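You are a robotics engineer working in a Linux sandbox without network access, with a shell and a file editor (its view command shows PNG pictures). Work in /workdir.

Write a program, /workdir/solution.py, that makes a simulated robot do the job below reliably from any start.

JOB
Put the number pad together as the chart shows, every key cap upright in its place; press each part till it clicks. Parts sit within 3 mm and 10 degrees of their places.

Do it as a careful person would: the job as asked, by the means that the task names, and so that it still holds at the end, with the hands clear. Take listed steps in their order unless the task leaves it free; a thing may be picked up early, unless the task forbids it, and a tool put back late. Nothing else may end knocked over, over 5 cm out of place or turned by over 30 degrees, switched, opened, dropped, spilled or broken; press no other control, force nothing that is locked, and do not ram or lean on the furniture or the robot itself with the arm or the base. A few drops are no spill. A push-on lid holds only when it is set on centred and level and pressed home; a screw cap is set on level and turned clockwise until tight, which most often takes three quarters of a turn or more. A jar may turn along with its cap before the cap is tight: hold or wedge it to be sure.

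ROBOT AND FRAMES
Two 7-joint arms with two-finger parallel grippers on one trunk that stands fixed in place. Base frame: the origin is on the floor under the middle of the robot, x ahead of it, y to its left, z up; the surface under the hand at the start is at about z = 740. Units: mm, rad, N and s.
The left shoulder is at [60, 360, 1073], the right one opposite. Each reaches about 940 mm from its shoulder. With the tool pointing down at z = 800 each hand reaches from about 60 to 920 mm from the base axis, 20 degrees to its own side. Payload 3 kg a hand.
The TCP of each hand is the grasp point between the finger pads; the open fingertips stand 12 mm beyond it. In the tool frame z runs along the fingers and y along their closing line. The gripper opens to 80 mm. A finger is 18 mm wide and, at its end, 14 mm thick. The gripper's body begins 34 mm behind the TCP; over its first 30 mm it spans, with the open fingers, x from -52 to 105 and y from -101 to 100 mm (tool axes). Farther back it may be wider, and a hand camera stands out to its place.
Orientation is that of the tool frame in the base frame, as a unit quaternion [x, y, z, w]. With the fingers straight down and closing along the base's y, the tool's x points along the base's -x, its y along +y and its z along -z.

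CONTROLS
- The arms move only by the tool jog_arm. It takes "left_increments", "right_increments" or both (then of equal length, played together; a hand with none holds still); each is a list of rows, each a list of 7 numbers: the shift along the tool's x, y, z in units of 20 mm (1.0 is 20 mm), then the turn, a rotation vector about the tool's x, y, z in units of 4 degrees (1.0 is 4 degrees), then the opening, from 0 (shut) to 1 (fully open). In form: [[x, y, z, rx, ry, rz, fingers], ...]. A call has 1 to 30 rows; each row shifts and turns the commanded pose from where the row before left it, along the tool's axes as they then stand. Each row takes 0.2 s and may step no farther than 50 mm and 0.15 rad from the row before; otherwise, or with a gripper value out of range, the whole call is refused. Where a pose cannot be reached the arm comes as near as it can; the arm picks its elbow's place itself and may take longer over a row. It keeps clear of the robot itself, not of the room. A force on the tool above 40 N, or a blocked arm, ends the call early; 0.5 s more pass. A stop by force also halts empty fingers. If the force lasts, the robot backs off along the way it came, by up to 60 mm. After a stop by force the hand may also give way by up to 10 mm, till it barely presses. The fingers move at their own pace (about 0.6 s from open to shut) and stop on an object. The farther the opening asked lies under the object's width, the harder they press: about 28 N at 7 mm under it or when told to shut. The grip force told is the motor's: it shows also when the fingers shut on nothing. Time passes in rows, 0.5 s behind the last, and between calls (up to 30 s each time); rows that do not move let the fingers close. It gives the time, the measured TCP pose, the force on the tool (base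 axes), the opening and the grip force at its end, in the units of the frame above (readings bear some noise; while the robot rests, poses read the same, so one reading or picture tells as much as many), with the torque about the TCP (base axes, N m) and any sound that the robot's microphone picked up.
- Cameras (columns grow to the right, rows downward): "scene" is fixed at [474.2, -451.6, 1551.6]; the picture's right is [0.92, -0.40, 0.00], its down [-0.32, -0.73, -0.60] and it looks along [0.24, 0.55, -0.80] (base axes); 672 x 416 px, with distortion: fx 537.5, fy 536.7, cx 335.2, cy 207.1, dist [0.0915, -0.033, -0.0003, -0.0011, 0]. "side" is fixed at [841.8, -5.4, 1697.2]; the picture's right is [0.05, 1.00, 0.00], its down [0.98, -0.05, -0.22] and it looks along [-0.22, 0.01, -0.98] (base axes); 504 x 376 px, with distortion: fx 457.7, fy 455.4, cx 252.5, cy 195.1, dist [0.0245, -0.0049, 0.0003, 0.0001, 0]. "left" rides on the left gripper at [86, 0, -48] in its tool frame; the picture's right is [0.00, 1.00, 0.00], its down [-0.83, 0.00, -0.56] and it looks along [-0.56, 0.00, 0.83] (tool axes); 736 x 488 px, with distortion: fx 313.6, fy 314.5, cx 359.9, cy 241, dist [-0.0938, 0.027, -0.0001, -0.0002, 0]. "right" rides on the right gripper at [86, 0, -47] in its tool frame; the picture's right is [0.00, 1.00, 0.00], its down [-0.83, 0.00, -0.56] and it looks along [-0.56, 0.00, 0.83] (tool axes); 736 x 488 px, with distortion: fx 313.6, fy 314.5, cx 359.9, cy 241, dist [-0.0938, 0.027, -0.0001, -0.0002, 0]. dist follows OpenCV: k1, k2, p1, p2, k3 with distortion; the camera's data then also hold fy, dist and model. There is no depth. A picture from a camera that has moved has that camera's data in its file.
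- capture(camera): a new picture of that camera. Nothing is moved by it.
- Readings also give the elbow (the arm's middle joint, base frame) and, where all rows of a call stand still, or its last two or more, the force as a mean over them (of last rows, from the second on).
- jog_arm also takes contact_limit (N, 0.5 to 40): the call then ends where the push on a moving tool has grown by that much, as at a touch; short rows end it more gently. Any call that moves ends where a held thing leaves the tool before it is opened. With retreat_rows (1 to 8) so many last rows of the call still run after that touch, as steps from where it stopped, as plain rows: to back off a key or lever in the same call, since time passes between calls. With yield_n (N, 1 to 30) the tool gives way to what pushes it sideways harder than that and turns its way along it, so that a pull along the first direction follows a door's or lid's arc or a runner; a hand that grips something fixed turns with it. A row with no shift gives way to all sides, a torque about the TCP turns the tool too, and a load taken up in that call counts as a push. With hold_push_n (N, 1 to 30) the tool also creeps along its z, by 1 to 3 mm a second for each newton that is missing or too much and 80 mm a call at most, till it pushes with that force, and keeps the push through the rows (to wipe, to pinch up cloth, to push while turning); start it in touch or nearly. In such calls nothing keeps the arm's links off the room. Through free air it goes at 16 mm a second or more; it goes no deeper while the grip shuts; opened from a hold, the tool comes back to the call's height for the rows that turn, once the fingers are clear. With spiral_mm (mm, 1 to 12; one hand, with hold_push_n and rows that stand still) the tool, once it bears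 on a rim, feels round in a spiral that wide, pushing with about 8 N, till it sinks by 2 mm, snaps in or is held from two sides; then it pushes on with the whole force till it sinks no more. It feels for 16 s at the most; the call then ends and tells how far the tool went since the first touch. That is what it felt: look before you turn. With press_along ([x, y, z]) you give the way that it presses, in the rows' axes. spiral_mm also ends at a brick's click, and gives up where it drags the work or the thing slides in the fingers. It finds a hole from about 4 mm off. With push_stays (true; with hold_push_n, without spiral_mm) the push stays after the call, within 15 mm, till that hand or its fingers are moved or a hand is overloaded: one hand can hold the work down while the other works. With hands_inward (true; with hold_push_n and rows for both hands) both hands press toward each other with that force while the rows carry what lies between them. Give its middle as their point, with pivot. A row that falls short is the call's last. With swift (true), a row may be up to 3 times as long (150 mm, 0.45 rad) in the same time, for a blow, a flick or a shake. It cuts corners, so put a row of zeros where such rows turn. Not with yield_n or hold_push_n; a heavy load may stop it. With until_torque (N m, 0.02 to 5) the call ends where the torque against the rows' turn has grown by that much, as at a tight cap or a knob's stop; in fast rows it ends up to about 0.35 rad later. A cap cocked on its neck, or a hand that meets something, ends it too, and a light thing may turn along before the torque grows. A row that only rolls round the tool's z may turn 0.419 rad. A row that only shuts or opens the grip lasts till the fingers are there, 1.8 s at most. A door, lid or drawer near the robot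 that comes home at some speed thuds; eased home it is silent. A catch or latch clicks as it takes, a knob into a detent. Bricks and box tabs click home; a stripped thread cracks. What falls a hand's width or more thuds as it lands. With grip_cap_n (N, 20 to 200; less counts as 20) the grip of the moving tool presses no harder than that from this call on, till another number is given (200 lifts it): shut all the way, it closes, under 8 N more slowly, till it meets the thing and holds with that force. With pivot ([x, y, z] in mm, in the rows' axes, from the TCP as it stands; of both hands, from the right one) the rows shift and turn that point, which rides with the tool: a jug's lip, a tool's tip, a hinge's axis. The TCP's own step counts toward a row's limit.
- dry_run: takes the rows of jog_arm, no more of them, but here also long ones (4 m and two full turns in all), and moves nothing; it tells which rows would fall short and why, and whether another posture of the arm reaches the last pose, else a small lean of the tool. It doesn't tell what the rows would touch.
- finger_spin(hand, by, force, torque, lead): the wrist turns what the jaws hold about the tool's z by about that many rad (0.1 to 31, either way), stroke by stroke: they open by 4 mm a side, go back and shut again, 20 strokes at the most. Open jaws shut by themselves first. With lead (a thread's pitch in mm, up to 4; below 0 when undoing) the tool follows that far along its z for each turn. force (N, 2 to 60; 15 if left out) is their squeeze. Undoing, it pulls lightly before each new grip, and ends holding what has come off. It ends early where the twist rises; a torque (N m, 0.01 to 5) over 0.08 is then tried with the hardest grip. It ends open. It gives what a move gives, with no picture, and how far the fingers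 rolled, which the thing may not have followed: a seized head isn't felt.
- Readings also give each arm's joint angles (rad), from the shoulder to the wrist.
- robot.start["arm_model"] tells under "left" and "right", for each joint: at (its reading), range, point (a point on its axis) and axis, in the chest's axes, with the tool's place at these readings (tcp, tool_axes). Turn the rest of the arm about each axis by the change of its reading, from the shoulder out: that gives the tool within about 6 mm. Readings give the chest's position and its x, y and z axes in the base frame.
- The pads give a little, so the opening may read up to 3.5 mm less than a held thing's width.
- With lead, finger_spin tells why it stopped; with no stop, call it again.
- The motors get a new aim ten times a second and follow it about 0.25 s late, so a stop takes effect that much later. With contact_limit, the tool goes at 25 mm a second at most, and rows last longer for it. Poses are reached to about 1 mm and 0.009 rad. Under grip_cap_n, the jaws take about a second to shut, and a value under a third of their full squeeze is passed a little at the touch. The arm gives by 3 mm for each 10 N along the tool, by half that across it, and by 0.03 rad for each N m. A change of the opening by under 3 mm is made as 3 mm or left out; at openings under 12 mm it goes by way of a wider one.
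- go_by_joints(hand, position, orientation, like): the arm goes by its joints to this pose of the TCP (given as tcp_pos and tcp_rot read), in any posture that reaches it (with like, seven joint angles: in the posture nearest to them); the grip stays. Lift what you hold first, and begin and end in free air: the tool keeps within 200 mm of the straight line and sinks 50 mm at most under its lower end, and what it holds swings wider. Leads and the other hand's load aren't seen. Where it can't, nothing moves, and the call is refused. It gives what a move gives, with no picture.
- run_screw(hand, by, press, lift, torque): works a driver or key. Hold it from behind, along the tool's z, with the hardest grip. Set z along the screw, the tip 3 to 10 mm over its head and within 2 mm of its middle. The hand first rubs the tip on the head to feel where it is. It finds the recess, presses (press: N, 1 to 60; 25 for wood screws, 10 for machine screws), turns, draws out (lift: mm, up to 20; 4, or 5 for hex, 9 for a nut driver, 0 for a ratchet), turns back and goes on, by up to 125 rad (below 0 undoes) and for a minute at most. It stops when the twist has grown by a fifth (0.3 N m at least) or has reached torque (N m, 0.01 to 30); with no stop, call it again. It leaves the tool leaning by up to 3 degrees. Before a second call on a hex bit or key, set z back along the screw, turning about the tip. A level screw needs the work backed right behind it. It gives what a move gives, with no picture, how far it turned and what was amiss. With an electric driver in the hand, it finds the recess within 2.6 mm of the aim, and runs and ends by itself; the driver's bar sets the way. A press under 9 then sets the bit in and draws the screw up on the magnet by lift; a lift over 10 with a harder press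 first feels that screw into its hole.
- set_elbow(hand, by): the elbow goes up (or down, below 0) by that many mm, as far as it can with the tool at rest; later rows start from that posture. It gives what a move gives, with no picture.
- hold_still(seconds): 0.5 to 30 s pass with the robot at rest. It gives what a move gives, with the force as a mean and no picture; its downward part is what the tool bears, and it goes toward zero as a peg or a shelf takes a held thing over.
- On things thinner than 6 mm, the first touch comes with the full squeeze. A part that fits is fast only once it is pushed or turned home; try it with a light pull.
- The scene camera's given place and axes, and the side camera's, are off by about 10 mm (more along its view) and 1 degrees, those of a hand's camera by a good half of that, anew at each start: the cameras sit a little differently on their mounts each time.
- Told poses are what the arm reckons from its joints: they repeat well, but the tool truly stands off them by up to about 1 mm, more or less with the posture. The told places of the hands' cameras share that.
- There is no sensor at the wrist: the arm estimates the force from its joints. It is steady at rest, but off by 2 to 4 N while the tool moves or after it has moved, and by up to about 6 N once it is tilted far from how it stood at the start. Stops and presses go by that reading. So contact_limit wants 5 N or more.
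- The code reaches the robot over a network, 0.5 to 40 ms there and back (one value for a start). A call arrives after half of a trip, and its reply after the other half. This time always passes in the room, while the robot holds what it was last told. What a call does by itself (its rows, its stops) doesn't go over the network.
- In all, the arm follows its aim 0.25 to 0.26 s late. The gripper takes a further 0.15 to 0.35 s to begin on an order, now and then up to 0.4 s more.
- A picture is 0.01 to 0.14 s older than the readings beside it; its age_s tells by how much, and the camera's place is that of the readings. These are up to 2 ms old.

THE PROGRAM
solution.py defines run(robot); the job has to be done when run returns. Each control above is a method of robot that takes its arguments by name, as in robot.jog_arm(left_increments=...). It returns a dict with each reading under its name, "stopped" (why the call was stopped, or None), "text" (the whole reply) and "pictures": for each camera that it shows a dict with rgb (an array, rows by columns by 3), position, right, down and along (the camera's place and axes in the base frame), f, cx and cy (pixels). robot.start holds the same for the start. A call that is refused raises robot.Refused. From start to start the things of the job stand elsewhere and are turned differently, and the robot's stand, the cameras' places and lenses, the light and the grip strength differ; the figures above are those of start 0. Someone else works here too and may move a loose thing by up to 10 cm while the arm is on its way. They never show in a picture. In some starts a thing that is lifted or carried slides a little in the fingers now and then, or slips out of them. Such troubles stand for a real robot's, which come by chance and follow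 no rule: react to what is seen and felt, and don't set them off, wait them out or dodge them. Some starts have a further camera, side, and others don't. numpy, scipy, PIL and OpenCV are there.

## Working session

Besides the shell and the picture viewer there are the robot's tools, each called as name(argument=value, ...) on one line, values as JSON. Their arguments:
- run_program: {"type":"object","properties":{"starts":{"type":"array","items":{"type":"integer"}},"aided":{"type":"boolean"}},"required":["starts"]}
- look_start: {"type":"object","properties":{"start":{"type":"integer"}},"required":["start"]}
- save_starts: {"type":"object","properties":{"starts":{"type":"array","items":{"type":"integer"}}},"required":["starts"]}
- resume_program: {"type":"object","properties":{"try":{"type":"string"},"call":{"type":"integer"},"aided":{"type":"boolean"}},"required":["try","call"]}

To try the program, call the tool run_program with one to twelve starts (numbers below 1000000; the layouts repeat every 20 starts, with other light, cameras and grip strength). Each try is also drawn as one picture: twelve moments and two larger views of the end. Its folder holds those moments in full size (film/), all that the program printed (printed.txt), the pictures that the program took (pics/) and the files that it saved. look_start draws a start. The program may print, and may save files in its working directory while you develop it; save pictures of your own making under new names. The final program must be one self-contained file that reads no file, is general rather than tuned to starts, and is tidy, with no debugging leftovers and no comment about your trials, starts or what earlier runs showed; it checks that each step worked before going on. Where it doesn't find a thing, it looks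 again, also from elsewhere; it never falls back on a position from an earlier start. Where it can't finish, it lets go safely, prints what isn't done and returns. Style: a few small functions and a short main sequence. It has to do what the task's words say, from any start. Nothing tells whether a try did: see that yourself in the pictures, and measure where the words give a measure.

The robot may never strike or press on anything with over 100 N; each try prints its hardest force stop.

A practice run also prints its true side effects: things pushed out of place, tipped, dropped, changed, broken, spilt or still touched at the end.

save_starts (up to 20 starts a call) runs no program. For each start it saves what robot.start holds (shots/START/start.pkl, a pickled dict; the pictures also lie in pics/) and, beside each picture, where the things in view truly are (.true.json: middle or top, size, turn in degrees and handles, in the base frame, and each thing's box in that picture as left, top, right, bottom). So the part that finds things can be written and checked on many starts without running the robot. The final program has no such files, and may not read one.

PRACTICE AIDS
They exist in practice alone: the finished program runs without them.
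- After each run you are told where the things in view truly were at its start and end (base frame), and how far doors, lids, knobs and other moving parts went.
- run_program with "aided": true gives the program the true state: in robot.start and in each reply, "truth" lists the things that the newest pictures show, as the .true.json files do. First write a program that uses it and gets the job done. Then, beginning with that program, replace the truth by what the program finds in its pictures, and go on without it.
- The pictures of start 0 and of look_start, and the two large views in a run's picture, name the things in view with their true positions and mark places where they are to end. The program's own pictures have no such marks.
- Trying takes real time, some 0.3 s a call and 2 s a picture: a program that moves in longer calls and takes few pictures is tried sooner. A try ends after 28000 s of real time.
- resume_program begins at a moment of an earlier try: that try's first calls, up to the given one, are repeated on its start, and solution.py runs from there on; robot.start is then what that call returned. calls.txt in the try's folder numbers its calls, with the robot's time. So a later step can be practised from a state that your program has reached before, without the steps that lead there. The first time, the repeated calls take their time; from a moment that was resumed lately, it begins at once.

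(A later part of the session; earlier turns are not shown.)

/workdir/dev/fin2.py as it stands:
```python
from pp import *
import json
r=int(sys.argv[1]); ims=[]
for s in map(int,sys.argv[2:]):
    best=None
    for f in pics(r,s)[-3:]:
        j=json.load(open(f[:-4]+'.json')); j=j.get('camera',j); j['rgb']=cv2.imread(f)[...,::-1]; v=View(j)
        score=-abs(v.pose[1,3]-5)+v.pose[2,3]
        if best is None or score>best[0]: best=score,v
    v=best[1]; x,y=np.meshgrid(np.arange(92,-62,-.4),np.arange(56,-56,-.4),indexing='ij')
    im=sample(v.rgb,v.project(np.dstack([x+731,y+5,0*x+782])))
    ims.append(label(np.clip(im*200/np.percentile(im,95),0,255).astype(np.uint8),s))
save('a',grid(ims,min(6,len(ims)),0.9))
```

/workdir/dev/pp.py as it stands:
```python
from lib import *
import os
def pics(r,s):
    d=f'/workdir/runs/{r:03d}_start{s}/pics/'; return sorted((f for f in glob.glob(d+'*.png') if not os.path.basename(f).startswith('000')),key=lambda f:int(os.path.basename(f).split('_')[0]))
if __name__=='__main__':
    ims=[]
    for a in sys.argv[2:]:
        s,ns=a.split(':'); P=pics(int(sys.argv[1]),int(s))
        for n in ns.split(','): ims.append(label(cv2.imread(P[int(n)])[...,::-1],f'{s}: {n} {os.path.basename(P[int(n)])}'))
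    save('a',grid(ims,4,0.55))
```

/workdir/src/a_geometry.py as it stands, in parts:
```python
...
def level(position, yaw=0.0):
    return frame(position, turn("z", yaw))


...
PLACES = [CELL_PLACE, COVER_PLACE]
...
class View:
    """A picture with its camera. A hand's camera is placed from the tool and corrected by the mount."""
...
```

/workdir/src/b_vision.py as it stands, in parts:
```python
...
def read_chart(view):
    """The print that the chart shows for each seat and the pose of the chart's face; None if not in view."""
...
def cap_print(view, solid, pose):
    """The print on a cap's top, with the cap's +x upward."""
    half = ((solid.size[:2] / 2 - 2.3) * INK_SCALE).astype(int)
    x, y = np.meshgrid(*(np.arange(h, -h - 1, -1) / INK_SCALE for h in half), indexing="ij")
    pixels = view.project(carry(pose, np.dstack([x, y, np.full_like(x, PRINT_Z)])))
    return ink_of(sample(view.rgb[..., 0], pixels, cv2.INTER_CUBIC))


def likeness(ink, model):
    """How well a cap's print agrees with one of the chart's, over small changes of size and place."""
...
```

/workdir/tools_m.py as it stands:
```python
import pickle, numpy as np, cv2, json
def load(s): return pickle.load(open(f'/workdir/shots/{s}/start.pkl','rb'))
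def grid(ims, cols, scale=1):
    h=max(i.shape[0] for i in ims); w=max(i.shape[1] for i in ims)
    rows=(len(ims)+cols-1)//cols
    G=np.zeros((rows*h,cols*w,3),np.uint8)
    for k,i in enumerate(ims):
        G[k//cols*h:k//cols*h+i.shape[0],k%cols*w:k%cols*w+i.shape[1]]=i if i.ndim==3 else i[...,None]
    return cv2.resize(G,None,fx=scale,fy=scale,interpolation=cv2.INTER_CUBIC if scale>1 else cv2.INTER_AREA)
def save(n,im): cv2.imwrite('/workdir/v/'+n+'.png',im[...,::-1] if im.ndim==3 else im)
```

run_program(starts=[29,30,31,32,33,34,35,36,37,38])

```text
start 29: the program ran to its end; ended at 880 s after 658 calls; force stops 0; side effects: none; picture: runs/035_start29/film.png
truly, at the start (base frame, mm): penlight cell middle [849.0, 135.0, 757.0], turned -90.0 degrees; cell cover middle [849.0, -135.0, 755.0], turned -86.0 degrees; key cap middle [672.0, 168.0, 755.0], turned -92.0 degrees; key cap middle [789.0, -157.0, 755.0], turned -68.0 degrees; key cap middle [674.0, 222.0, 755.0], turned -68.0 degrees; key cap middle [787.0, 226.0, 755.0], turned -85.0 degrees; key cap middle [728.0, 113.0, 755.0], turned -89.0 degrees; key cap middle [733.0, -100.0, 755.0], turned 6.0 degrees; key cap middle [673.0, 110.0, 755.0], turned -101.0 degrees; key cap middle [729.0, 227.0, 755.0], turned -82.0 degrees; key cap middle [730.0, 169.0, 755.0], turned -112.0 degrees; key cap middle [729.0, -216.0, 755.0], turned -10.0 degrees; key cap middle [673.0, -216.0, 755.0], turned -75.0 degrees; key cap middle [790.0, -215.0, 755.0], turned -108.0 degrees; key cap middle [731.0, -157.0, 755.0], turned -74.0 degrees; wide key cap middle [790.0, 111.0, 755.0], turned -109.0 degrees
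truly, at the end (base frame, mm): penlight cell middle [797.0, 5.0, 760.0], turned -90.0 degrees; cell cover middle [797.0, 5.0, 765.0], turned -90.0 degrees; key cap middle [769.0, 33.0, 776.0], turned -90.0 degrees; key cap middle [769.0, 14.0, 776.0], turned -91.0 degrees; key cap middle [769.0, -5.0, 776.0], turned -90.0 degrees; key cap middle [769.0, -24.0, 776.0], turned -90.0 degrees; key cap middle [750.0, 33.0, 776.0], turned -91.0 degrees; key cap middle [750.0, 14.0, 776.0], turned -89.0 degrees; key cap middle [750.0, -5.0, 776.0], turned -91.0 degrees; key cap middle [731.0, 33.0, 776.0], turned -90.0 degrees; key cap middle [731.0, 14.0, 776.0], turned -90.0 degrees; key cap middle [731.0, -5.0, 776.0], turned -89.0 degrees; key cap middle [712.0, 33.0, 776.0], turned -90.0 degrees; key cap middle [712.0, 14.0, 776.0], turned -90.0 degrees; key cap middle [712.0, -5.0, 776.0], turned -90.0 degrees; wide key cap middle [693.0, 24.0, 776.0], turned -90.0 degrees
The number pad is together.

start 30: the program ran to its end; ended at 879 s after 665 calls; force stops 0; side effects: none; picture: runs/035_start30/film.png
truly, at the start (base frame, mm): penlight cell middle [849.0, 135.0, 757.0], turned -90.0 degrees; cell cover middle [849.0, -135.0, 755.0], turned -86.0 degrees; key cap middle [672.0, 168.0, 755.0], turned -92.0 degrees; key cap middle [789.0, -157.0, 755.0], turned -68.0 degrees; key cap middle [674.0, 222.0, 755.0], turned -68.0 degrees; key cap middle [787.0, 226.0, 755.0], turned -85.0 degrees; key cap middle [728.0, 113.0, 755.0], turned -89.0 degrees; key cap middle [733.0, -100.0, 755.0], turned 6.0 degrees; key cap middle [673.0, 110.0, 755.0], turned -101.0 degrees; key cap middle [729.0, 227.0, 755.0], turned -82.0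 degrees; key cap middle [730.0, 169.0, 755.0], turned -112.0 degrees; key cap middle [729.0, -216.0, 755.0], turned -10.0 degrees; key cap middle [673.0, -216.0, 755.0], turned -75.0 degrees; key cap middle [790.0, -215.0, 755.0], turned -108.0 degrees; key cap middle [731.0, -157.0, 755.0], turned -74.0 degrees; wide key cap middle [790.0, 111.0, 755.0], turned -109.0 degrees
truly, at the end (base frame, mm): penlight cell middle [797.0, 5.0, 760.0], turned -90.0 degrees; cell cover middle [797.0, 5.0, 765.0], turned -90.0 degrees; key cap middle [769.0, 33.0, 776.0], turned -89.0 degrees; key cap middle [769.0, 14.0, 776.0], turned -90.0 degrees; key cap middle [769.0, -5.0, 776.0], turned -89.0 degrees; key cap middle [769.0, -24.0, 776.0], turned -91.0 degrees; key cap middle [750.0, 33.0, 776.0], turned -90.0 degrees; key cap middle [750.0, 14.0, 776.0], turned -90.0 degrees; key cap middle [750.0, -5.0, 776.0], turned -90.0 degrees; key cap middle [731.0, 33.0, 776.0], turned -91.0 degrees; key cap middle [731.0, 14.0, 776.0], turned -90.0 degrees; key cap middle [731.0, -5.0, 776.0], turned -86.0 degrees; key cap middle [712.0, 33.0, 776.0], turned -90.0 degrees; key cap middle [712.0, 14.0, 776.0], turned -91.0 degrees; key cap middle [711.0, -5.0, 776.0], turned -90.0 degrees; wide key cap middle [692.0, 24.0, 776.0], turned -91.0 degrees
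The number pad is together.

start 31: the program ran to its end; ended at 891 s after 680 calls; force stops 0; side effects: none; picture: runs/035_start31/film.png
truly, at the start (base frame, mm): penlight cell middle [849.0, 135.0, 757.0], turned -90.0 degrees; cell cover middle [849.0, -135.0, 755.0], turned -86.0 degrees; key cap middle [672.0, 168.0, 755.0], turned -92.0 degrees; key cap middle [789.0, -157.0, 755.0], turned -68.0 degrees; key cap middle [674.0, 222.0, 755.0], turned -68.0 degrees; key cap middle [787.0, 226.0, 755.0], turned -85.0 degrees; key cap middle [728.0, 113.0, 755.0], turned -89.0 degrees; key cap middle [734.0, -100.0, 755.0], turned 6.0 degrees; key cap middle [673.0, 110.0, 755.0], turned -101.0 degrees; key cap middle [729.0, 227.0, 755.0], turned -82.0 degrees; key cap middle [730.0, 169.0, 755.0], turned -112.0 degrees; key cap middle [729.0, -216.0, 755.0], turned -10.0 degrees; key cap middle [673.0, -216.0, 755.0], turned -75.0 degrees; key cap middle [790.0, -215.0, 755.0], turned -108.0 degrees; key cap middle [731.0, -157.0, 755.0], turned -74.0 degrees; wide key cap middle [790.0, 111.0, 755.0], turned -109.0 degrees
truly, at the end (base frame, mm): penlight cell middle [797.0, 6.0, 761.0], turned -90.0 degrees; cell cover middle [797.0, 6.0, 765.0], turned -90.0 degrees; key cap middle [769.0, 34.0, 776.0], turned -90.0 degrees; key cap middle [769.0, 15.0, 776.0], turned -90.0 degrees; key cap middle [769.0, -4.0, 776.0], turned -91.0 degrees; key cap middle [769.0, -23.0, 776.0], turned -90.0 degrees; key cap middle [750.0, 34.0, 776.0], turned -91.0 degrees; key cap middle [750.0, 15.0, 776.0], turned -91.0 degrees; key cap middle [750.0, -4.0, 776.0], turned -90.0 degrees; key cap middle [731.0, 34.0, 776.0],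 turned -90.0 degrees; key cap middle [731.0, 15.0, 776.0], turned -90.0 degrees; key cap middle [731.0, -4.0, 776.0], turned -90.0 degrees; key cap middle [711.0, 34.0, 776.0], turned -89.0 degrees; key cap middle [711.0, 15.0, 776.0], turned -90.0 degrees; key cap middle [711.0, -4.0, 776.0], turned -90.0 degrees; wide key cap middle [692.0, 25.0, 776.0], turned -90.0 degrees
The number pad is together.

start 32: the program ran to its end; ended at 915 s after 717 calls; force stops 1, the hardest at 40 N; side effects: none; picture: runs/035_start32/film.png
truly, at the start (base frame, mm): penlight cell middle [849.0, 135.0, 757.0], turned -90.0 degrees; cell cover middle [849.0, -135.0, 755.0], turned -86.0 degrees; key cap middle [672.0, 168.0, 755.0], turned -92.0 degrees; key cap middle [789.0, -157.0, 755.0], turned -68.0 degrees; key cap middle [674.0, 222.0, 755.0], turned -68.0 degrees; key cap middle [787.0, 226.0, 755.0], turned -85.0 degrees; key cap middle [728.0, 113.0, 755.0], turned -89.0 degrees; key cap middle [733.0, -100.0, 755.0], turned 6.0 degrees; key cap middle [673.0, 110.0, 755.0], turned -101.0 degrees; key cap middle [729.0, 227.0, 755.0], turned -82.0 degrees; key cap middle [730.0, 169.0, 755.0], turned -112.0 degrees; key cap middle [729.0, -216.0, 755.0], turned -10.0 degrees; key cap middle [673.0, -216.0, 755.0], turned -75.0 degrees; key cap middle [790.0, -215.0, 755.0], turned -108.0 degrees; key cap middle [731.0, -157.0, 755.0], turned -74.0 degrees; wide key cap middle [790.0, 111.0, 755.0], turned -109.0 degrees
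truly, at the end (base frame, mm): penlight cell middle [797.0, 4.0, 760.0], turned -89.0 degrees; cell cover middle [797.0, 4.0, 765.0], turned -90.0 degrees; key cap middle [769.0, 33.0, 776.0], turned -90.0 degrees; key cap middle [769.0, 14.0, 776.0], turned -90.0 degrees; key cap middle [769.0, -5.0, 776.0], turned -90.0 degrees; key cap middle [769.0, -24.0, 776.0], turned -90.0 degrees; key cap middle [750.0, 33.0, 776.0], turned -90.0 degrees; key cap middle [750.0, 14.0, 776.0], turned -89.0 degrees; key cap middle [750.0, -5.0, 776.0], turned -90.0 degrees; key cap middle [731.0, 33.0, 776.0], turned -90.0 degrees; key cap middle [731.0, 14.0, 776.0], turned -90.0 degrees; key cap middle [731.0, -5.0, 776.0], turned -90.0 degrees; key cap middle [712.0, 33.0, 776.0], turned -89.0 degrees; key cap middle [712.0, 14.0, 776.0], turned -90.0 degrees; key cap middle [712.0, -5.0, 776.0], turned -90.0 degrees; wide key cap middle [693.0, 23.0, 777.0], turned -91.0 degrees
The number pad is together.

start 33: the program ran to its end; ended at 882 s after 672 calls; force stops 0; side effects: none; picture: runs/035_start33/film.png
truly, at the start (base frame, mm): penlight cell middle [849.0, 135.0, 757.0], turned -90.0 degrees; cell cover middle [849.0, -135.0, 755.0], turned -86.0 degrees; key cap middle [672.0, 168.0, 755.0], turned -92.0 degrees; key cap middle [789.0, -157.0, 755.0], turned -68.0 degrees; key cap middle [674.0, 222.0, 755.0], turned -68.0 degrees; key cap middle [787.0, 226.0, 755.0], turned -85.0 degrees; key cap middle [728.0, 113.0, 755.0], turned -89.0 degrees; key cap middle [733.0, -100.0, 755.0], turned 6.0 degrees; key cap middle [673.0, 110.0, 755.0], turned -101.0 degrees; key cap middle [729.0, 227.0, 755.0], turned -82.0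 degrees; key cap middle [730.0, 169.0, 755.0], turned -112.0 degrees; key cap middle [729.0, -216.0, 755.0], turned -10.0 degrees; key cap middle [673.0, -216.0, 755.0], turned -75.0 degrees; key cap middle [790.0, -215.0, 755.0], turned -108.0 degrees; key cap middle [731.0, -157.0, 755.0], turned -74.0 degrees; wide key cap middle [790.0, 111.0, 755.0], turned -109.0 degrees
truly, at the end (base frame, mm): penlight cell middle [797.0, 5.0, 760.0], turned -90.0 degrees; cell cover middle [797.0, 5.0, 765.0], turned -90.0 degrees; key cap middle [769.0, 34.0, 776.0], turned -90.0 degrees; key cap middle [769.0, 15.0, 776.0], turned -90.0 degrees; key cap middle [769.0, -4.0, 776.0], turned -91.0 degrees; key cap middle [769.0, -23.0, 776.0], turned -90.0 degrees; key cap middle [750.0, 34.0, 776.0], turned -90.0 degrees; key cap middle [750.0, 15.0, 776.0], turned -90.0 degrees; key cap middle [750.0, -4.0, 776.0], turned -90.0 degrees; key cap middle [731.0, 34.0, 776.0], turned -90.0 degrees; key cap middle [731.0, 15.0, 776.0], turned -90.0 degrees; key cap middle [731.0, -4.0, 776.0], turned -90.0 degrees; key cap middle [712.0, 34.0, 776.0], turned -90.0 degrees; key cap middle [712.0, 15.0, 776.0], turned -92.0 degrees; key cap middle [712.0, -4.0, 776.0], turned -90.0 degrees; wide key cap middle [693.0, 25.0, 776.0], turned -90.0 degrees
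Not done: the cap in row 5, column 3

start 34: the program ran to its end; ended at 893 s after 685 calls; force stops 0; side effects: none; picture: runs/035_start34/film.png
truly, at the start (base frame, mm): penlight cell middle [849.0, 135.0, 757.0], turned -90.0 degrees; cell cover middle [849.0, -135.0, 755.0], turned -86.0 degrees; key cap middle [672.0, 168.0, 755.0], turned -92.0 degrees; key cap middle [789.0, -157.0, 755.0], turned -68.0 degrees; key cap middle [674.0, 222.0, 755.0], turned -68.0 degrees; key cap middle [787.0, 226.0, 755.0], turned -85.0 degrees; key cap middle [728.0, 113.0, 755.0], turned -89.0 degrees; key cap middle [733.0, -100.0, 755.0], turned 6.0 degrees; key cap middle [673.0, 110.0, 755.0], turned -101.0 degrees; key cap middle [729.0, 227.0, 755.0], turned -82.0 degrees; key cap middle [730.0, 169.0, 755.0], turned -112.0 degrees; key cap middle [729.0, -216.0, 755.0], turned -10.0 degrees; key cap middle [673.0, -216.0, 755.0], turned -75.0 degrees; key cap middle [790.0, -215.0, 755.0], turned -108.0 degrees; key cap middle [731.0, -157.0, 755.0], turned -74.0 degrees; wide key cap middle [790.0, 111.0, 755.0], turned -109.0 degrees
truly, at the end (base frame, mm): penlight cell middle [798.0, 6.0, 761.0], turned -90.0 degrees; cell cover middle [798.0, 6.0, 765.0], turned -90.0 degrees; key cap middle [769.0, 34.0, 776.0], turned -90.0 degrees; key cap middle [769.0, 15.0, 776.0], turned -90.0 degrees; key cap middle [769.0, -4.0, 776.0], turned -90.0 degrees; key cap middle [769.0, -23.0, 776.0], turned -90.0 degrees; key cap middle [750.0, 34.0, 776.0], turned -91.0 degrees; key cap middle [750.0, 15.0, 776.0], turned -89.0 degrees; key cap middle [750.0, -4.0, 776.0], turned -90.0 degrees; key cap middle [731.0, 34.0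, 776.0], turned -90.0 degrees; key cap middle [731.0, 15.0, 776.0], turned -89.0 degrees; key cap middle [731.0, -4.0, 776.0], turned -91.0 degrees; key cap middle [712.0, 34.0, 776.0], turned -90.0 degrees; key cap middle [712.0, 15.0, 776.0], turned -90.0 degrees; key cap middle [712.0, -4.0, 776.0], turned -90.0 degrees; wide key cap middle [693.0, 25.0, 776.0], turned -91.0 degrees
The number pad is together.

start 35: the program ran to its end; ended at 1356 s after 1054 calls; force stops 0; side effects: none; picture: runs/035_start35/film.png
truly, at the start (base frame, mm): penlight cell middle [849.0, 135.0, 757.0], turned -90.0 degrees; cell cover middle [849.0, -135.0, 755.0], turned -86.0 degrees; key cap middle [672.0, 168.0, 755.0], turned -92.0 degrees; key cap middle [789.0, -157.0, 755.0], turned -68.0 degrees; key cap middle [674.0, 222.0, 755.0], turned -68.0 degrees; key cap middle [787.0, 226.0, 755.0], turned -85.0 degrees; key cap middle [728.0, 113.0, 755.0], turned -89.0 degrees; key cap middle [733.0, -100.0, 755.0], turned 6.0 degrees; key cap middle [673.0, 110.0, 755.0], turned -101.0 degrees; key cap middle [729.0, 227.0, 755.0], turned -82.0 degrees; key cap middle [730.0, 169.0, 755.0], turned -112.0 degrees; key cap middle [729.0, -216.0, 755.0], turned -10.0 degrees; key cap middle [673.0, -216.0, 755.0], turned -75.0 degrees; key cap middle [790.0, -215.0, 755.0], turned -108.0 degrees; key cap middle [731.0, -157.0, 755.0], turned -74.0 degrees; wide key cap middle [790.0, 111.0, 755.0], turned -109.0 degrees
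truly, at the end (base frame, mm): penlight cell middle [797.0, 5.0, 760.0], turned -90.0 degrees; cell cover middle [797.0, 5.0, 765.0], turned -90.0 degrees; key cap middle [769.0, 33.0, 776.0], turned -90.0 degrees; key cap middle [769.0, 14.0, 776.0], turned -89.0 degrees; key cap middle [769.0, -5.0, 776.0], turned -89.0 degrees; key cap middle [769.0, -24.0, 776.0], turned -90.0 degrees; key cap middle [750.0, 33.0, 776.0], turned -90.0 degrees; key cap middle [750.0, 14.0, 776.0], turned -90.0 degrees; key cap middle [750.0, -5.0, 776.0], turned -89.0 degrees; key cap middle [731.0, 33.0, 776.0], turned -89.0 degrees; key cap middle [731.0, 14.0, 776.0], turned -90.0 degrees; key cap middle [731.0, -5.0, 776.0], turned -93.0 degrees; key cap middle [712.0, 33.0, 776.0], turned -90.0 degrees; key cap middle [712.0, 14.0, 776.0], turned -91.0 degrees; key cap middle [712.0, -5.0, 776.0], turned -89.0 degrees; wide key cap middle [693.0, 24.0, 776.0], turned -90.0 degrees
The number pad is together.

start 36: the program ran to its end; ended at 1437 s after 1071 calls; force stops 0; side effects: none; picture: runs/035_start36/film.png
truly, at the start (base frame, mm): penlight cell middle [849.0, 135.0, 757.0], turned -90.0 degrees; cell cover middle [849.0, -135.0, 755.0], turned -86.0 degrees; key cap middle [672.0, 168.0, 755.0], turned -92.0 degrees; key cap middle [789.0, -157.0, 755.0], turned -68.0 degrees; key cap middle [674.0, 222.0, 755.0], turned -68.0 degrees; key cap middle [787.0, 226.0, 755.0], turned -85.0 degrees; key cap middle [728.0, 113.0, 755.0], turned -89.0 degrees; key cap middle [733.0, -100.0, 755.0], turned 6.0 degrees; key cap middle [673.0, 110.0, 755.0], turned -101.0 degrees; key cap middle [729.0, 227.0, 755.0], turned -82.0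 degrees; key cap middle [730.0, 169.0, 755.0], turned -112.0 degrees; key cap middle [729.0, -216.0, 755.0], turned -10.0 degrees; key cap middle [673.0, -216.0, 755.0], turned -75.0 degrees; key cap middle [790.0, -215.0, 755.0], turned -108.0 degrees; key cap middle [731.0, -157.0, 755.0], turned -74.0 degrees; wide key cap middle [790.0, 111.0, 755.0], turned -109.0 degrees
truly, at the end (base frame, mm): penlight cell middle [798.0, 6.0, 760.0], turned -91.0 degrees; cell cover middle [798.0, 6.0, 765.0], turned -90.0 degrees; key cap middle [769.0, 34.0, 776.0], turned -90.0 degrees; key cap middle [769.0, 15.0, 776.0], turned -90.0 degrees; key cap middle [769.0, -4.0, 776.0], turned -91.0 degrees; key cap middle [769.0, -23.0, 777.0], turned -91.0 degrees; key cap middle [750.0, 34.0, 776.0], turned -90.0 degrees; key cap middle [750.0, 15.0, 776.0], turned -90.0 degrees; key cap middle [750.0, -4.0, 776.0], turned -90.0 degrees; key cap middle [731.0, 34.0, 776.0], turned -90.0 degrees; key cap middle [731.0, 15.0, 776.0], turned -90.0 degrees; key cap middle [731.0, -4.0, 776.0], turned -85.0 degrees; key cap middle [712.0, 34.0, 776.0], turned -91.0 degrees; key cap middle [712.0, 15.0, 776.0], turned -90.0 degrees; key cap middle [712.0, -4.0, 776.0], turned -90.0 degrees; wide key cap middle [693.0, 25.0, 776.0], turned -90.0 degrees
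The number pad is together.

start 37: the program ran to its end; ended at 1269 s after 945 calls; force stops 0; side effects: none; picture: runs/035_start37/film.png
truly, at the start (base frame, mm): penlight cell middle [849.0, 135.0, 757.0], turned -90.0 degrees; cell cover middle [849.0, -135.0, 755.0], turned -86.0 degrees; key cap middle [672.0, 168.0, 755.0], turned -92.0 degrees; key cap middle [789.0, -157.0, 755.0], turned -68.0 degrees; key cap middle [674.0, 222.0, 755.0], turned -68.0 degrees; key cap middle [787.0, 226.0, 755.0], turned -85.0 degrees; key cap middle [728.0, 113.0, 755.0], turned -89.0 degrees; key cap middle [733.0, -100.0, 755.0], turned 6.0 degrees; key cap middle [673.0, 110.0, 755.0], turned -101.0 degrees; key cap middle [729.0, 227.0, 755.0], turned -82.0 degrees; key cap middle [730.0, 169.0, 755.0], turned -112.0 degrees; key cap middle [729.0, -216.0, 755.0], turned -10.0 degrees; key cap middle [673.0, -216.0, 755.0], turned -75.0 degrees; key cap middle [790.0, -215.0, 755.0], turned -108.0 degrees; key cap middle [731.0, -157.0, 755.0], turned -74.0 degrees; wide key cap middle [790.0, 111.0, 755.0], turned -109.0 degrees
truly, at the end (base frame, mm): penlight cell middle [796.0, 4.0, 760.0], turned -90.0 degrees; cell cover middle [796.0, 4.0, 765.0], turned -90.0 degrees; key cap middle [768.0, 33.0, 776.0], turned -91.0 degrees; key cap middle [768.0, 14.0, 776.0], turned -90.0 degrees; key cap middle [768.0, -5.0, 776.0], turned -91.0 degrees; key cap middle [768.0, -24.0, 776.0], turned -91.0 degrees; key cap middle [749.0, 33.0, 776.0], turned -90.0 degrees; key cap middle [749.0, 14.0, 776.0], turned -88.0 degrees; key cap middle [749.0, -5.0, 776.0], turned -91.0 degrees; key cap middle [730.0, 33.0, 776.0],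 turned -89.0 degrees; key cap middle [730.0, 14.0, 776.0], turned -90.0 degrees; key cap middle [730.0, -5.0, 776.0], turned -90.0 degrees; key cap middle [711.0, 33.0, 776.0], turned -89.0 degrees; key cap middle [711.0, 14.0, 776.0], turned -90.0 degrees; key cap middle [711.0, -5.0, 776.0], turned -90.0 degrees; wide key cap middle [692.0, 24.0, 776.0], turned -92.0 degrees
The number pad is together.

start 38: the program ran to its end; ended at 1288 s after 980 calls; force stops 0; side effects: none; picture: runs/035_start38/film.png
truly, at the start (base frame, mm): penlight cell middle [849.0, 135.0, 757.0], turned -90.0 degrees; cell cover middle [849.0, -135.0, 755.0], turned -86.0 degrees; key cap middle [672.0, 168.0, 755.0], turned -92.0 degrees; key cap middle [789.0, -157.0, 755.0], turned -68.0 degrees; key cap middle [674.0, 222.0, 755.0], turned -68.0 degrees; key cap middle [787.0, 226.0, 755.0], turned -85.0 degrees; key cap middle [728.0, 113.0, 755.0], turned -89.0 degrees; key cap middle [733.0, -100.0, 755.0], turned 6.0 degrees; key cap middle [673.0, 110.0, 755.0], turned -101.0 degrees; key cap middle [729.0, 227.0, 755.0], turned -82.0 degrees; key cap middle [730.0, 169.0, 755.0], turned -112.0 degrees; key cap middle [729.0, -216.0, 755.0], turned -10.0 degrees; key cap middle [673.0, -216.0, 755.0], turned -75.0 degrees; key cap middle [790.0, -215.0, 755.0], turned -108.0 degrees; key cap middle [731.0, -157.0, 755.0], turned -74.0 degrees; wide key cap middle [790.0, 111.0, 755.0], turned -109.0 degrees
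truly, at the end (base frame, mm): penlight cell middle [798.0, 6.0, 760.0], turned -89.0 degrees; cell cover middle [798.0, 6.0, 765.0], turned -90.0 degrees; key cap middle [769.0, 34.0, 776.0], turned -90.0 degrees; key cap middle [769.0, 15.0, 776.0], turned -90.0 degrees; key cap middle [769.0, -4.0, 776.0], turned -90.0 degrees; key cap middle [769.0, -23.0, 776.0], turned -90.0 degrees; key cap middle [750.0, 34.0, 776.0], turned -90.0 degrees; key cap middle [750.0, 15.0, 776.0], turned -90.0 degrees; key cap middle [750.0, -4.0, 776.0], turned -90.0 degrees; key cap middle [731.0, 34.0, 776.0], turned -90.0 degrees; key cap middle [731.0, 15.0, 776.0], turned -90.0 degrees; key cap middle [731.0, -4.0, 776.0], turned -89.0 degrees; key cap middle [712.0, 34.0, 776.0], turned -91.0 degrees; key cap middle [712.0, 15.0, 776.0], turned -90.0 degrees; key cap middle [712.0, -4.0, 776.0], turned -90.0 degrees; wide key cap middle [693.0, 25.0, 776.0], turned -90.0 degrees
Not done: the cap in row 5, column 3
```

```bash
cd /workdir/dev; python fin2.py 35 29 30 31 32 33 34 35 36 37 38; cat > t56.py <<'E'
from pp import *
import json
def vw(f):
    j=json.load(open(f[:-4]+'.json')); j=j.get('camera',j); j['rgb']=cv2.imread(f)[...,::-1]; return View(j)
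if __name__=='__main__':
  dot=[p for p in PLACES if nm(p)=='.'][0]; ims=[]
  for s in (33,38,34,29):
    P=pics(35,s); prints=next(c for c in (read_chart(vw(f)) for f in P[7:9]+P[16:22]) if c)[0]
    for f in P[-3:]:
        v=vw(f); best=(0,)
        for dx,dy in product(np.arange(-4,4.1,.25),repeat=2):
            ink=cap_print(v,dot.solid,level((731+dx,5+dy,750))@dot.pose); l=likeness(ink,prints[dot.seat])
            if l>best[0]: best=l,dx,dy,ink
        print(s,f[-14:],np.round(best[:3],2),'ink',round(best[3].max(),2),'chart ink',round(prints[dot.seat].max(),2))
E
python t56.py; grep -n -i "stop" ../runs/035_start32/calls.txt | head -3
```

```text
33 /718_right.png [ 0.4  0.  -1.5] ink 0.66 chart ink 0.82
33 /721_right.png [ 0.47  4.   -2.  ] ink 0.89 chart ink 0.82
33 /724_right.png [ 0.28  3.75 -2.  ] ink 0.62 chart ink 0.82
38 1033_right.png [ 0.98 -4.    1.25] ink 0.76 chart ink 0.93
38 1036_right.png [ 0.04 -4.   -4.  ] ink 1.0 chart ink 0.93
38 1039_right.png [ 0.98  0.   -1.75] ink 0.75 chart ink 0.93
34 /725_right.png [ 0.63  0.75 -0.75] ink 1.0 chart ink 1.0
34 /733_right.png [0.28 2.75 1.25] ink 1.0 chart ink 1.0
34 /737_right.png [0.27 2.   0.5 ] ink 1.0 chart ink 1.0
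29 /697_right.png [ 0.32 -4.    0.5 ] ink 1.0 chart ink 0.98
29 /706_right.png [ 0.16 -2.   -4.  ] ink 0.86 chart ink 0.98
29 /709_right.png [0.07 2.75 4.  ] ink 1.0 chart ink 0.98
```

View /workdir/v/a.png

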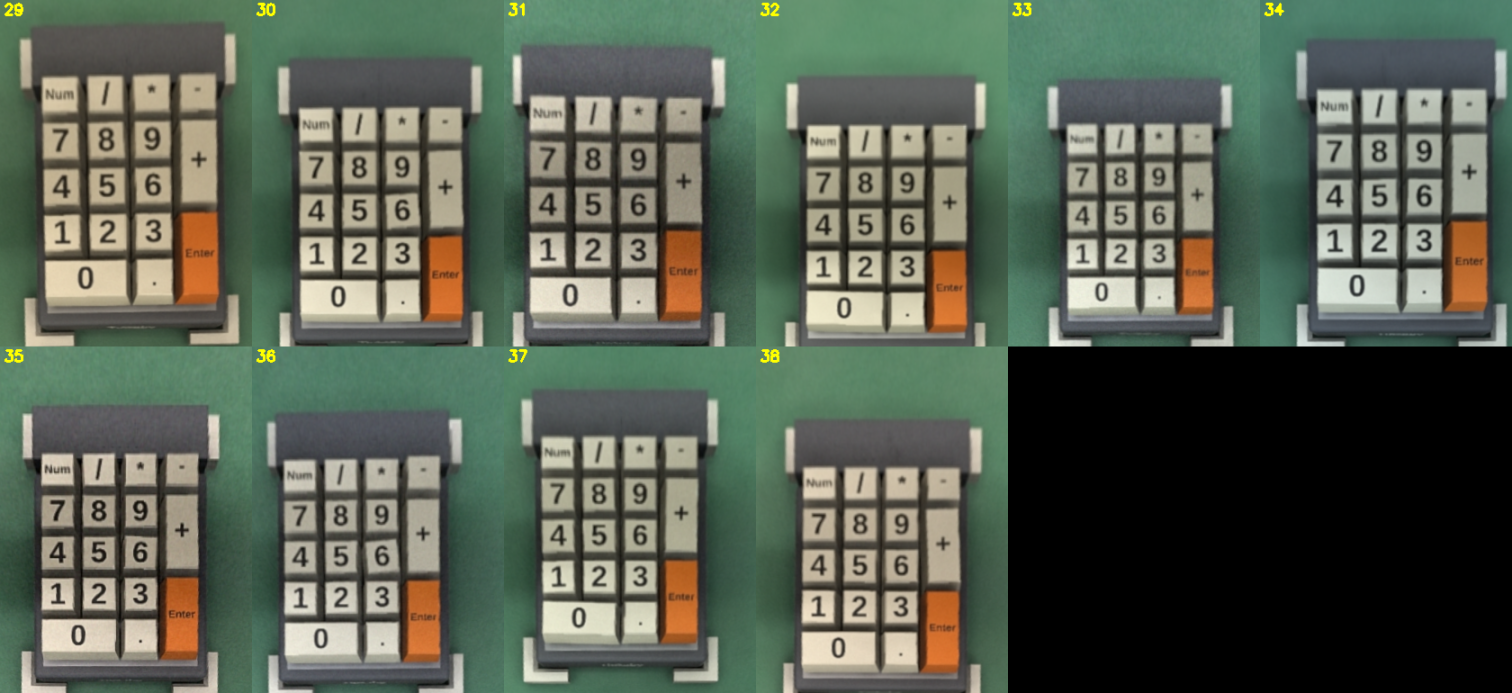

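```bash
cd /workdir && md5sum solution.py && ls src && grep -n "def lies_in_place" -A48 src/b_vision.py && grep -n "def inspect" -A45 src/*.py
```

```text
ee5c49c405af61c3158438ba79cfba96  solution.py
a_geometry.py
b_vision.py
b_wstray.py
c_arm.py
d_setup.py
e_bench.py
f_handling.py
g_rescue.py
h_fitting.py
y_dev.py
z_run.py
343:def lies_in_place(view, place, home, prints):
344-    """Whether the picture shows the place's own part there, the right way round."""
345-    if place.solid is CELL:
346-        warmth = warmth_at(view, carry(home, [[0, y, 16] for y in (-19, -15, -4, 4, 12, 19)]))
347-        say("warmth", warmth)  # dev
348-        return warmth[:2].min() > 0.5 and np.median(warmth[2:]) < 0.1
349-    if place.solid is COVER:
350-        seen, share = fit_edges(view, view.rgb, COVER, home, (0, 1, 5), (5, 3, 2), creases=True)
351-        red_end = warmth_at(view, carry(home, [[x, -17, 6] for x in (-5, 0, 5)]))
352-        say("cover", brief(inverse(home) @ seen), share, red_end, plainness(view, seen))  # dev
353-        return share > 0.4 and apart(seen, home) < 2.5 and red_end.max() < 0.5 and plainness(view, seen) > 0
354-    straight, *askew = (max(likeness(cap_print(view, place.solid, home @ level((dx, dy, 0), yaw)), prints[place.seat])
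355-                            for dx, dy in product((0, -1.3, 1.3), repeat=2)) for yaw in (0, -15, 15))
356-    say("print", np.array([straight, *askew]))  # dev
357-    return straight > max(0.8, max(askew) - 0.03)
src/z_run.py:26:def inspect(bench):
src/z_run.py-27-    """The places, of those that show, whose part is seen from no side to sit as it should."""
src/z_run.py-28-    arm, doubtful = bench.busy, PLACES[1:]
src/z_run.py-29-    TAG[0] = "final"  # dev
src/z_run.py-30-    for x, yaw in ((-15, 0), (40, 0), (10, -90)):
src/z_run.py-31-        if doubtful:
src/z_run.py-32-            view = look_at(arm, carry(arm.pad, [x, 0, 31]), 150, arm.sign * yaw)
src/z_run.py-33-            doubtful = [place for place in doubtful
src/z_run.py-34-                        if not lies_in_place(view, place, arm.pad @ place.pose, bench.prints)]
src/z_run.py-35-    return doubtful
src/z_run.py-36-
src/z_run.py-37-
src/z_run.py-38-def run(robot):
src/z_run.py-39-    bench = Bench(robot)
src/z_run.py-40-    dev_setup(robot)  # dev
src/z_run.py-41-    try:
src/z_run.py-42-        get_ready(bench, robot)
src/z_run.py-43-        for place in PLACES:
src/z_run.py-44-            CUR[0] = nm(place)  # dev
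src/z_run.py-45-            fit(bench, place)
src/z_run.py-46-            say("OK", nm(place), bench.busy.reading["time_s"])  # dev
src/z_run.py-47-        undone = inspect(bench)
src/z_run.py-48-    except (Trouble, DeadEnd, robot.Refused) as trouble:
src/z_run.py-49-        print(f"Stopped: {trouble}.")
src/z_run.py-50-        undone = [place for place in PLACES if place not in bench.filled]
src/z_run.py-51-    except BaseException:  # dev
src/z_run.py-52-        dump()  # dev
src/z_run.py-53-        raise  # dev
src/z_run.py-54-    for arm in sorted(bench.arms, key=lambda arm: arm is not bench.busy):
src/z_run.py-55-        with suppress(Trouble, robot.Refused):
src/z_run.py-56-            arm.park()
src/z_run.py-57-    print("Not done: " + "; ".join(place.name for place in undone) if undone else "The number pad is together.") if len(undone) < 3 else print("undone", len(undone))  # dev2
src/z_run.py-58-    print("end", max(arm.reading["time_s"] for arm in bench.arms)); dump()  # dev
```

```bash
cd /workdir && cat dev/lib.py dev/t21.py dev/pp.py dev/fin2.py dev/ed.py; ls; ls runs 2>/dev/null | tail -30
```

```text
import sys, glob, pickle, time
sys.path.insert(0,'/workdir')
from tools_m import load, grid, save
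for _f in sorted(glob.glob('/workdir/src/[a-y]_*.py')): exec(compile(open(_f).read(),_f,'exec'))
def show(view,items=(),k=1,gamma=0.8,tint=True):
    im=(255*(view.rgb/255)**gamma).astype(np.uint8)
    if tint: im[view.clear==0]=im[view.clear==0]//2+np.uint8([0,0,100])
    im=cv2.resize(im,None,fx=k,fy=k,interpolation=cv2.INTER_CUBIC)
    for solid,pose in items:
        pts,_=solid.edge_points(carry(np.linalg.inv(pose),view.pose[:3,3]),True)
        for u in view.project(carry(pose,pts)):
            x,y=np.round((u+.5)*k-.5).astype(int)
            if 0<=x<im.shape[1] and 0<=y<im.shape[0]: cv2.circle(im,(int(x),int(y)),k//3,(255,0,255),-1)
    return im
def crop(view,point,items=(),k=3,r=60,**kw):
    im=show(view,items,k,**kw); u,v=((view.project(point)+.5)*k).astype(int); R=r*k
    im=np.pad(im,((R,R),(R,R),(0,0))); u=np.clip(u,0,im.shape[1]-2*R); v=np.clip(v,0,im.shape[0]-2*R)
    return im[v:v+2*R,u:u+2*R].copy()
def label(im,t): return cv2.putText(np.ascontiguousarray(im),str(t),(4,16),0,0.55,(255,255,0),2)
def rl(n,s): return pickle.load(open(f'/workdir/runs/{n:03d}_start{s}/log.pkl','rb'))
def view_of(e,mount=None):
    p=dict(e['picture']); p['rgb']=cv2.imdecode(e['png'],1); return View(p,e['mount'] if mount is None else mount,e['tool'],e['gap'])
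def up(im,k): return cv2.resize(im,None,fx=k,fy=k,interpolation=cv2.INTER_CUBIC)
TRUE={'9':(673,110),'Num':(672,168),'*':(674,222),'7':(728,113),'5':(730,169),'4':(729,227),'0':(790,111),'+':(789,165),'-':(787,226),'Ent':(673,-101),'.':(672,-157),'1':(673,-216),'8':(733,-100),'3':(731,-157),'6':(729,-216),'/':(789,-157),'2':(790,-215)}
def true_name(p):
    n=min(TRUE,key=lambda k:np.hypot(*(np.array(TRUE[k])-p[:2,3]))); return n if np.hypot(*(np.array(TRUE[n])-p[:2,3]))<9 else '?'
def recal(L,side):
    S=[]
    for e in L:
        if e['tag']=='cal' and e['side']==side and len(S)<7:
            v=view_of(e); m=match_stems(v,773)
            if m: S.append((v,*m))
    z=[e['pad'] for e in L if e['side']==side and e['tag']=='survey'][0][2,3]
    return fit_mount(S,level((730,5,750)),z)[:2]
def stem_shift(v,pp):
    sp=red_spots(v); out=[]
    for seat in SEATS:
        st=carry(pp,stem_point(seat))
        if not len(sp): break
        ms=v.on_plane(sp,st[2])-st; m=ms[np.argmin(np.linalg.norm(ms,axis=1))]
        if np.linalg.norm(m)<4: out.append(m[:2])
    return np.median(out,axis=0) if out else np.zeros(2)*np.nan
from lib import *
class R: pass
def fake(r,s):
    L=rl(r,s); rob=R(); rob.start={f'{a}_{k}':v for a in('left','right') for k,v in (('tcp_pos',[500,0,980]),('tcp_rot',[0,1,0,0]),('finger_gap',80))}
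    b=Bench(rob)
    for e in L:
        if e['tag']=='chart' and b.prints is None: b.prints,b.chart=read_chart(view_of(e)) or (None,None)
    n=0
    for e in L:
        if e['tag']=='survey' and n<8:
            n+=1; arm=b.arms[e['side']=='left']; arm.pad=e['pad']; arm.chart=World([(CHART,b.chart)]); v=view_of(e); b.extend_mat(arm,v); b.update(arm,v)
    return b,L
if __name__=='__main__':
  for s in (3,6,7):
    b,L=fake(17,s); print(s,len(b.loose),[nm(p) for p in b.missing()],cv2.minAreaRect(b.outline))
    t=time.time()
    for place in PLACES[:2 if s!=3 else 19]:
        part,pose=b.assignment()[place]; TRACE.clear(); plan_grip(b,place,part,pose); print(TRACE); b.loose.remove(part); b.filled.append(place)
    print(time.time()-t)
  b,L=fake(17,6)
  for solid,pose in ((CAPS[1,1],frame((746,-190,759),turn('z',30)@turn('x',98.5))),(CAPS[1,1],frame((668,-72,760),turn('z',40)@turn('x',180))),(CELL,level((898,135,740),5)),(CELL,level((820,135,750),5)),(CAPS[1,1],frame((712,-1,772),turn('z',83)@turn('x',40)))):
    part=Sighting(solid,pose,1); b.strays=[part]; t=time.time()
    o=list(rescue_grips(b,part))
    if not o: print('none'); continue
    pr,g=min(o,key=lambda o:o[0]); t1=time.time(); goal=free_spot(b,g,part); st=pose@g.hand
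    print(len(o),round(pr),g.arm.side,round(g.width),st[:3,3],g.arm.split(st),'->',goal[:3,3],g.arm.split(goal),brief(goal@inverse(g.hand)),round(t1-t,1),round(time.time()-t1,1))
from lib import *
import os
def pics(r,s):
    d=f'/workdir/runs/{r:03d}_start{s}/pics/'; return sorted((f for f in glob.glob(d+'*.png') if not os.path.basename(f).startswith('000')),key=lambda f:int(os.path.basename(f).split('_')[0]))
if __name__=='__main__':
    ims=[]
    for a in sys.argv[2:]:
        s,ns=a.split(':'); P=pics(int(sys.argv[1]),int(s))
        for n in ns.split(','): ims.append(label(cv2.imread(P[int(n)])[...,::-1],f'{s}: {n} {os.path.basename(P[int(n)])}'))
    save('a',grid(ims,4,0.55))
from pp import *
import json
r=int(sys.argv[1]); ims=[]
for s in map(int,sys.argv[2:]):
    best=None
    for f in pics(r,s)[-3:]:
        j=json.load(open(f[:-4]+'.json')); j=j.get('camera',j); j['rgb']=cv2.imread(f)[...,::-1]; v=View(j)
        score=-abs(v.pose[1,3]-5)+v.pose[2,3]
        if best is None or score>best[0]: best=score,v
    v=best[1]; x,y=np.meshgrid(np.arange(92,-62,-.4),np.arange(56,-56,-.4),indexing='ij')
    im=sample(v.rgb,v.project(np.dstack([x+731,y+5,0*x+782])))
    ims.append(label(np.clip(im*200/np.percentile(im,95),0,255).astype(np.uint8),s))
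save('a',grid(ims,min(6,len(ims)),0.9))
def sub(f,a,b):
    p='/workdir/src/'+f; s=open(p).read(); assert s.count(a)==1,(f,a,s.count(a)); open(p,'w').write(s.replace(a,b))
def between(f,a,b,new):
    p='/workdir/src/'+f; s=open(p).read(); i=s.index(a); j=s.index(b,i) if b else len(s); open(p,'w').write(s[:i]+new+s[j:])
bak
build.sh
dev
final.py
pics
runs
shots
solution.py
src
start0
tools_m.py
v
031_start11
031_start2
031_start9
032_start0
032_start1
032_start2
032_start9
033_start19
033_start20
033_start21
033_start22
033_start23
033_start24
033_start25
033_start26
033_start27
033_start28
034_start22
034_start27
034_start28
035_start29
035_start30
035_start31
035_start32
035_start33
035_start34
035_start35
035_start36
035_start37
035_start38
```

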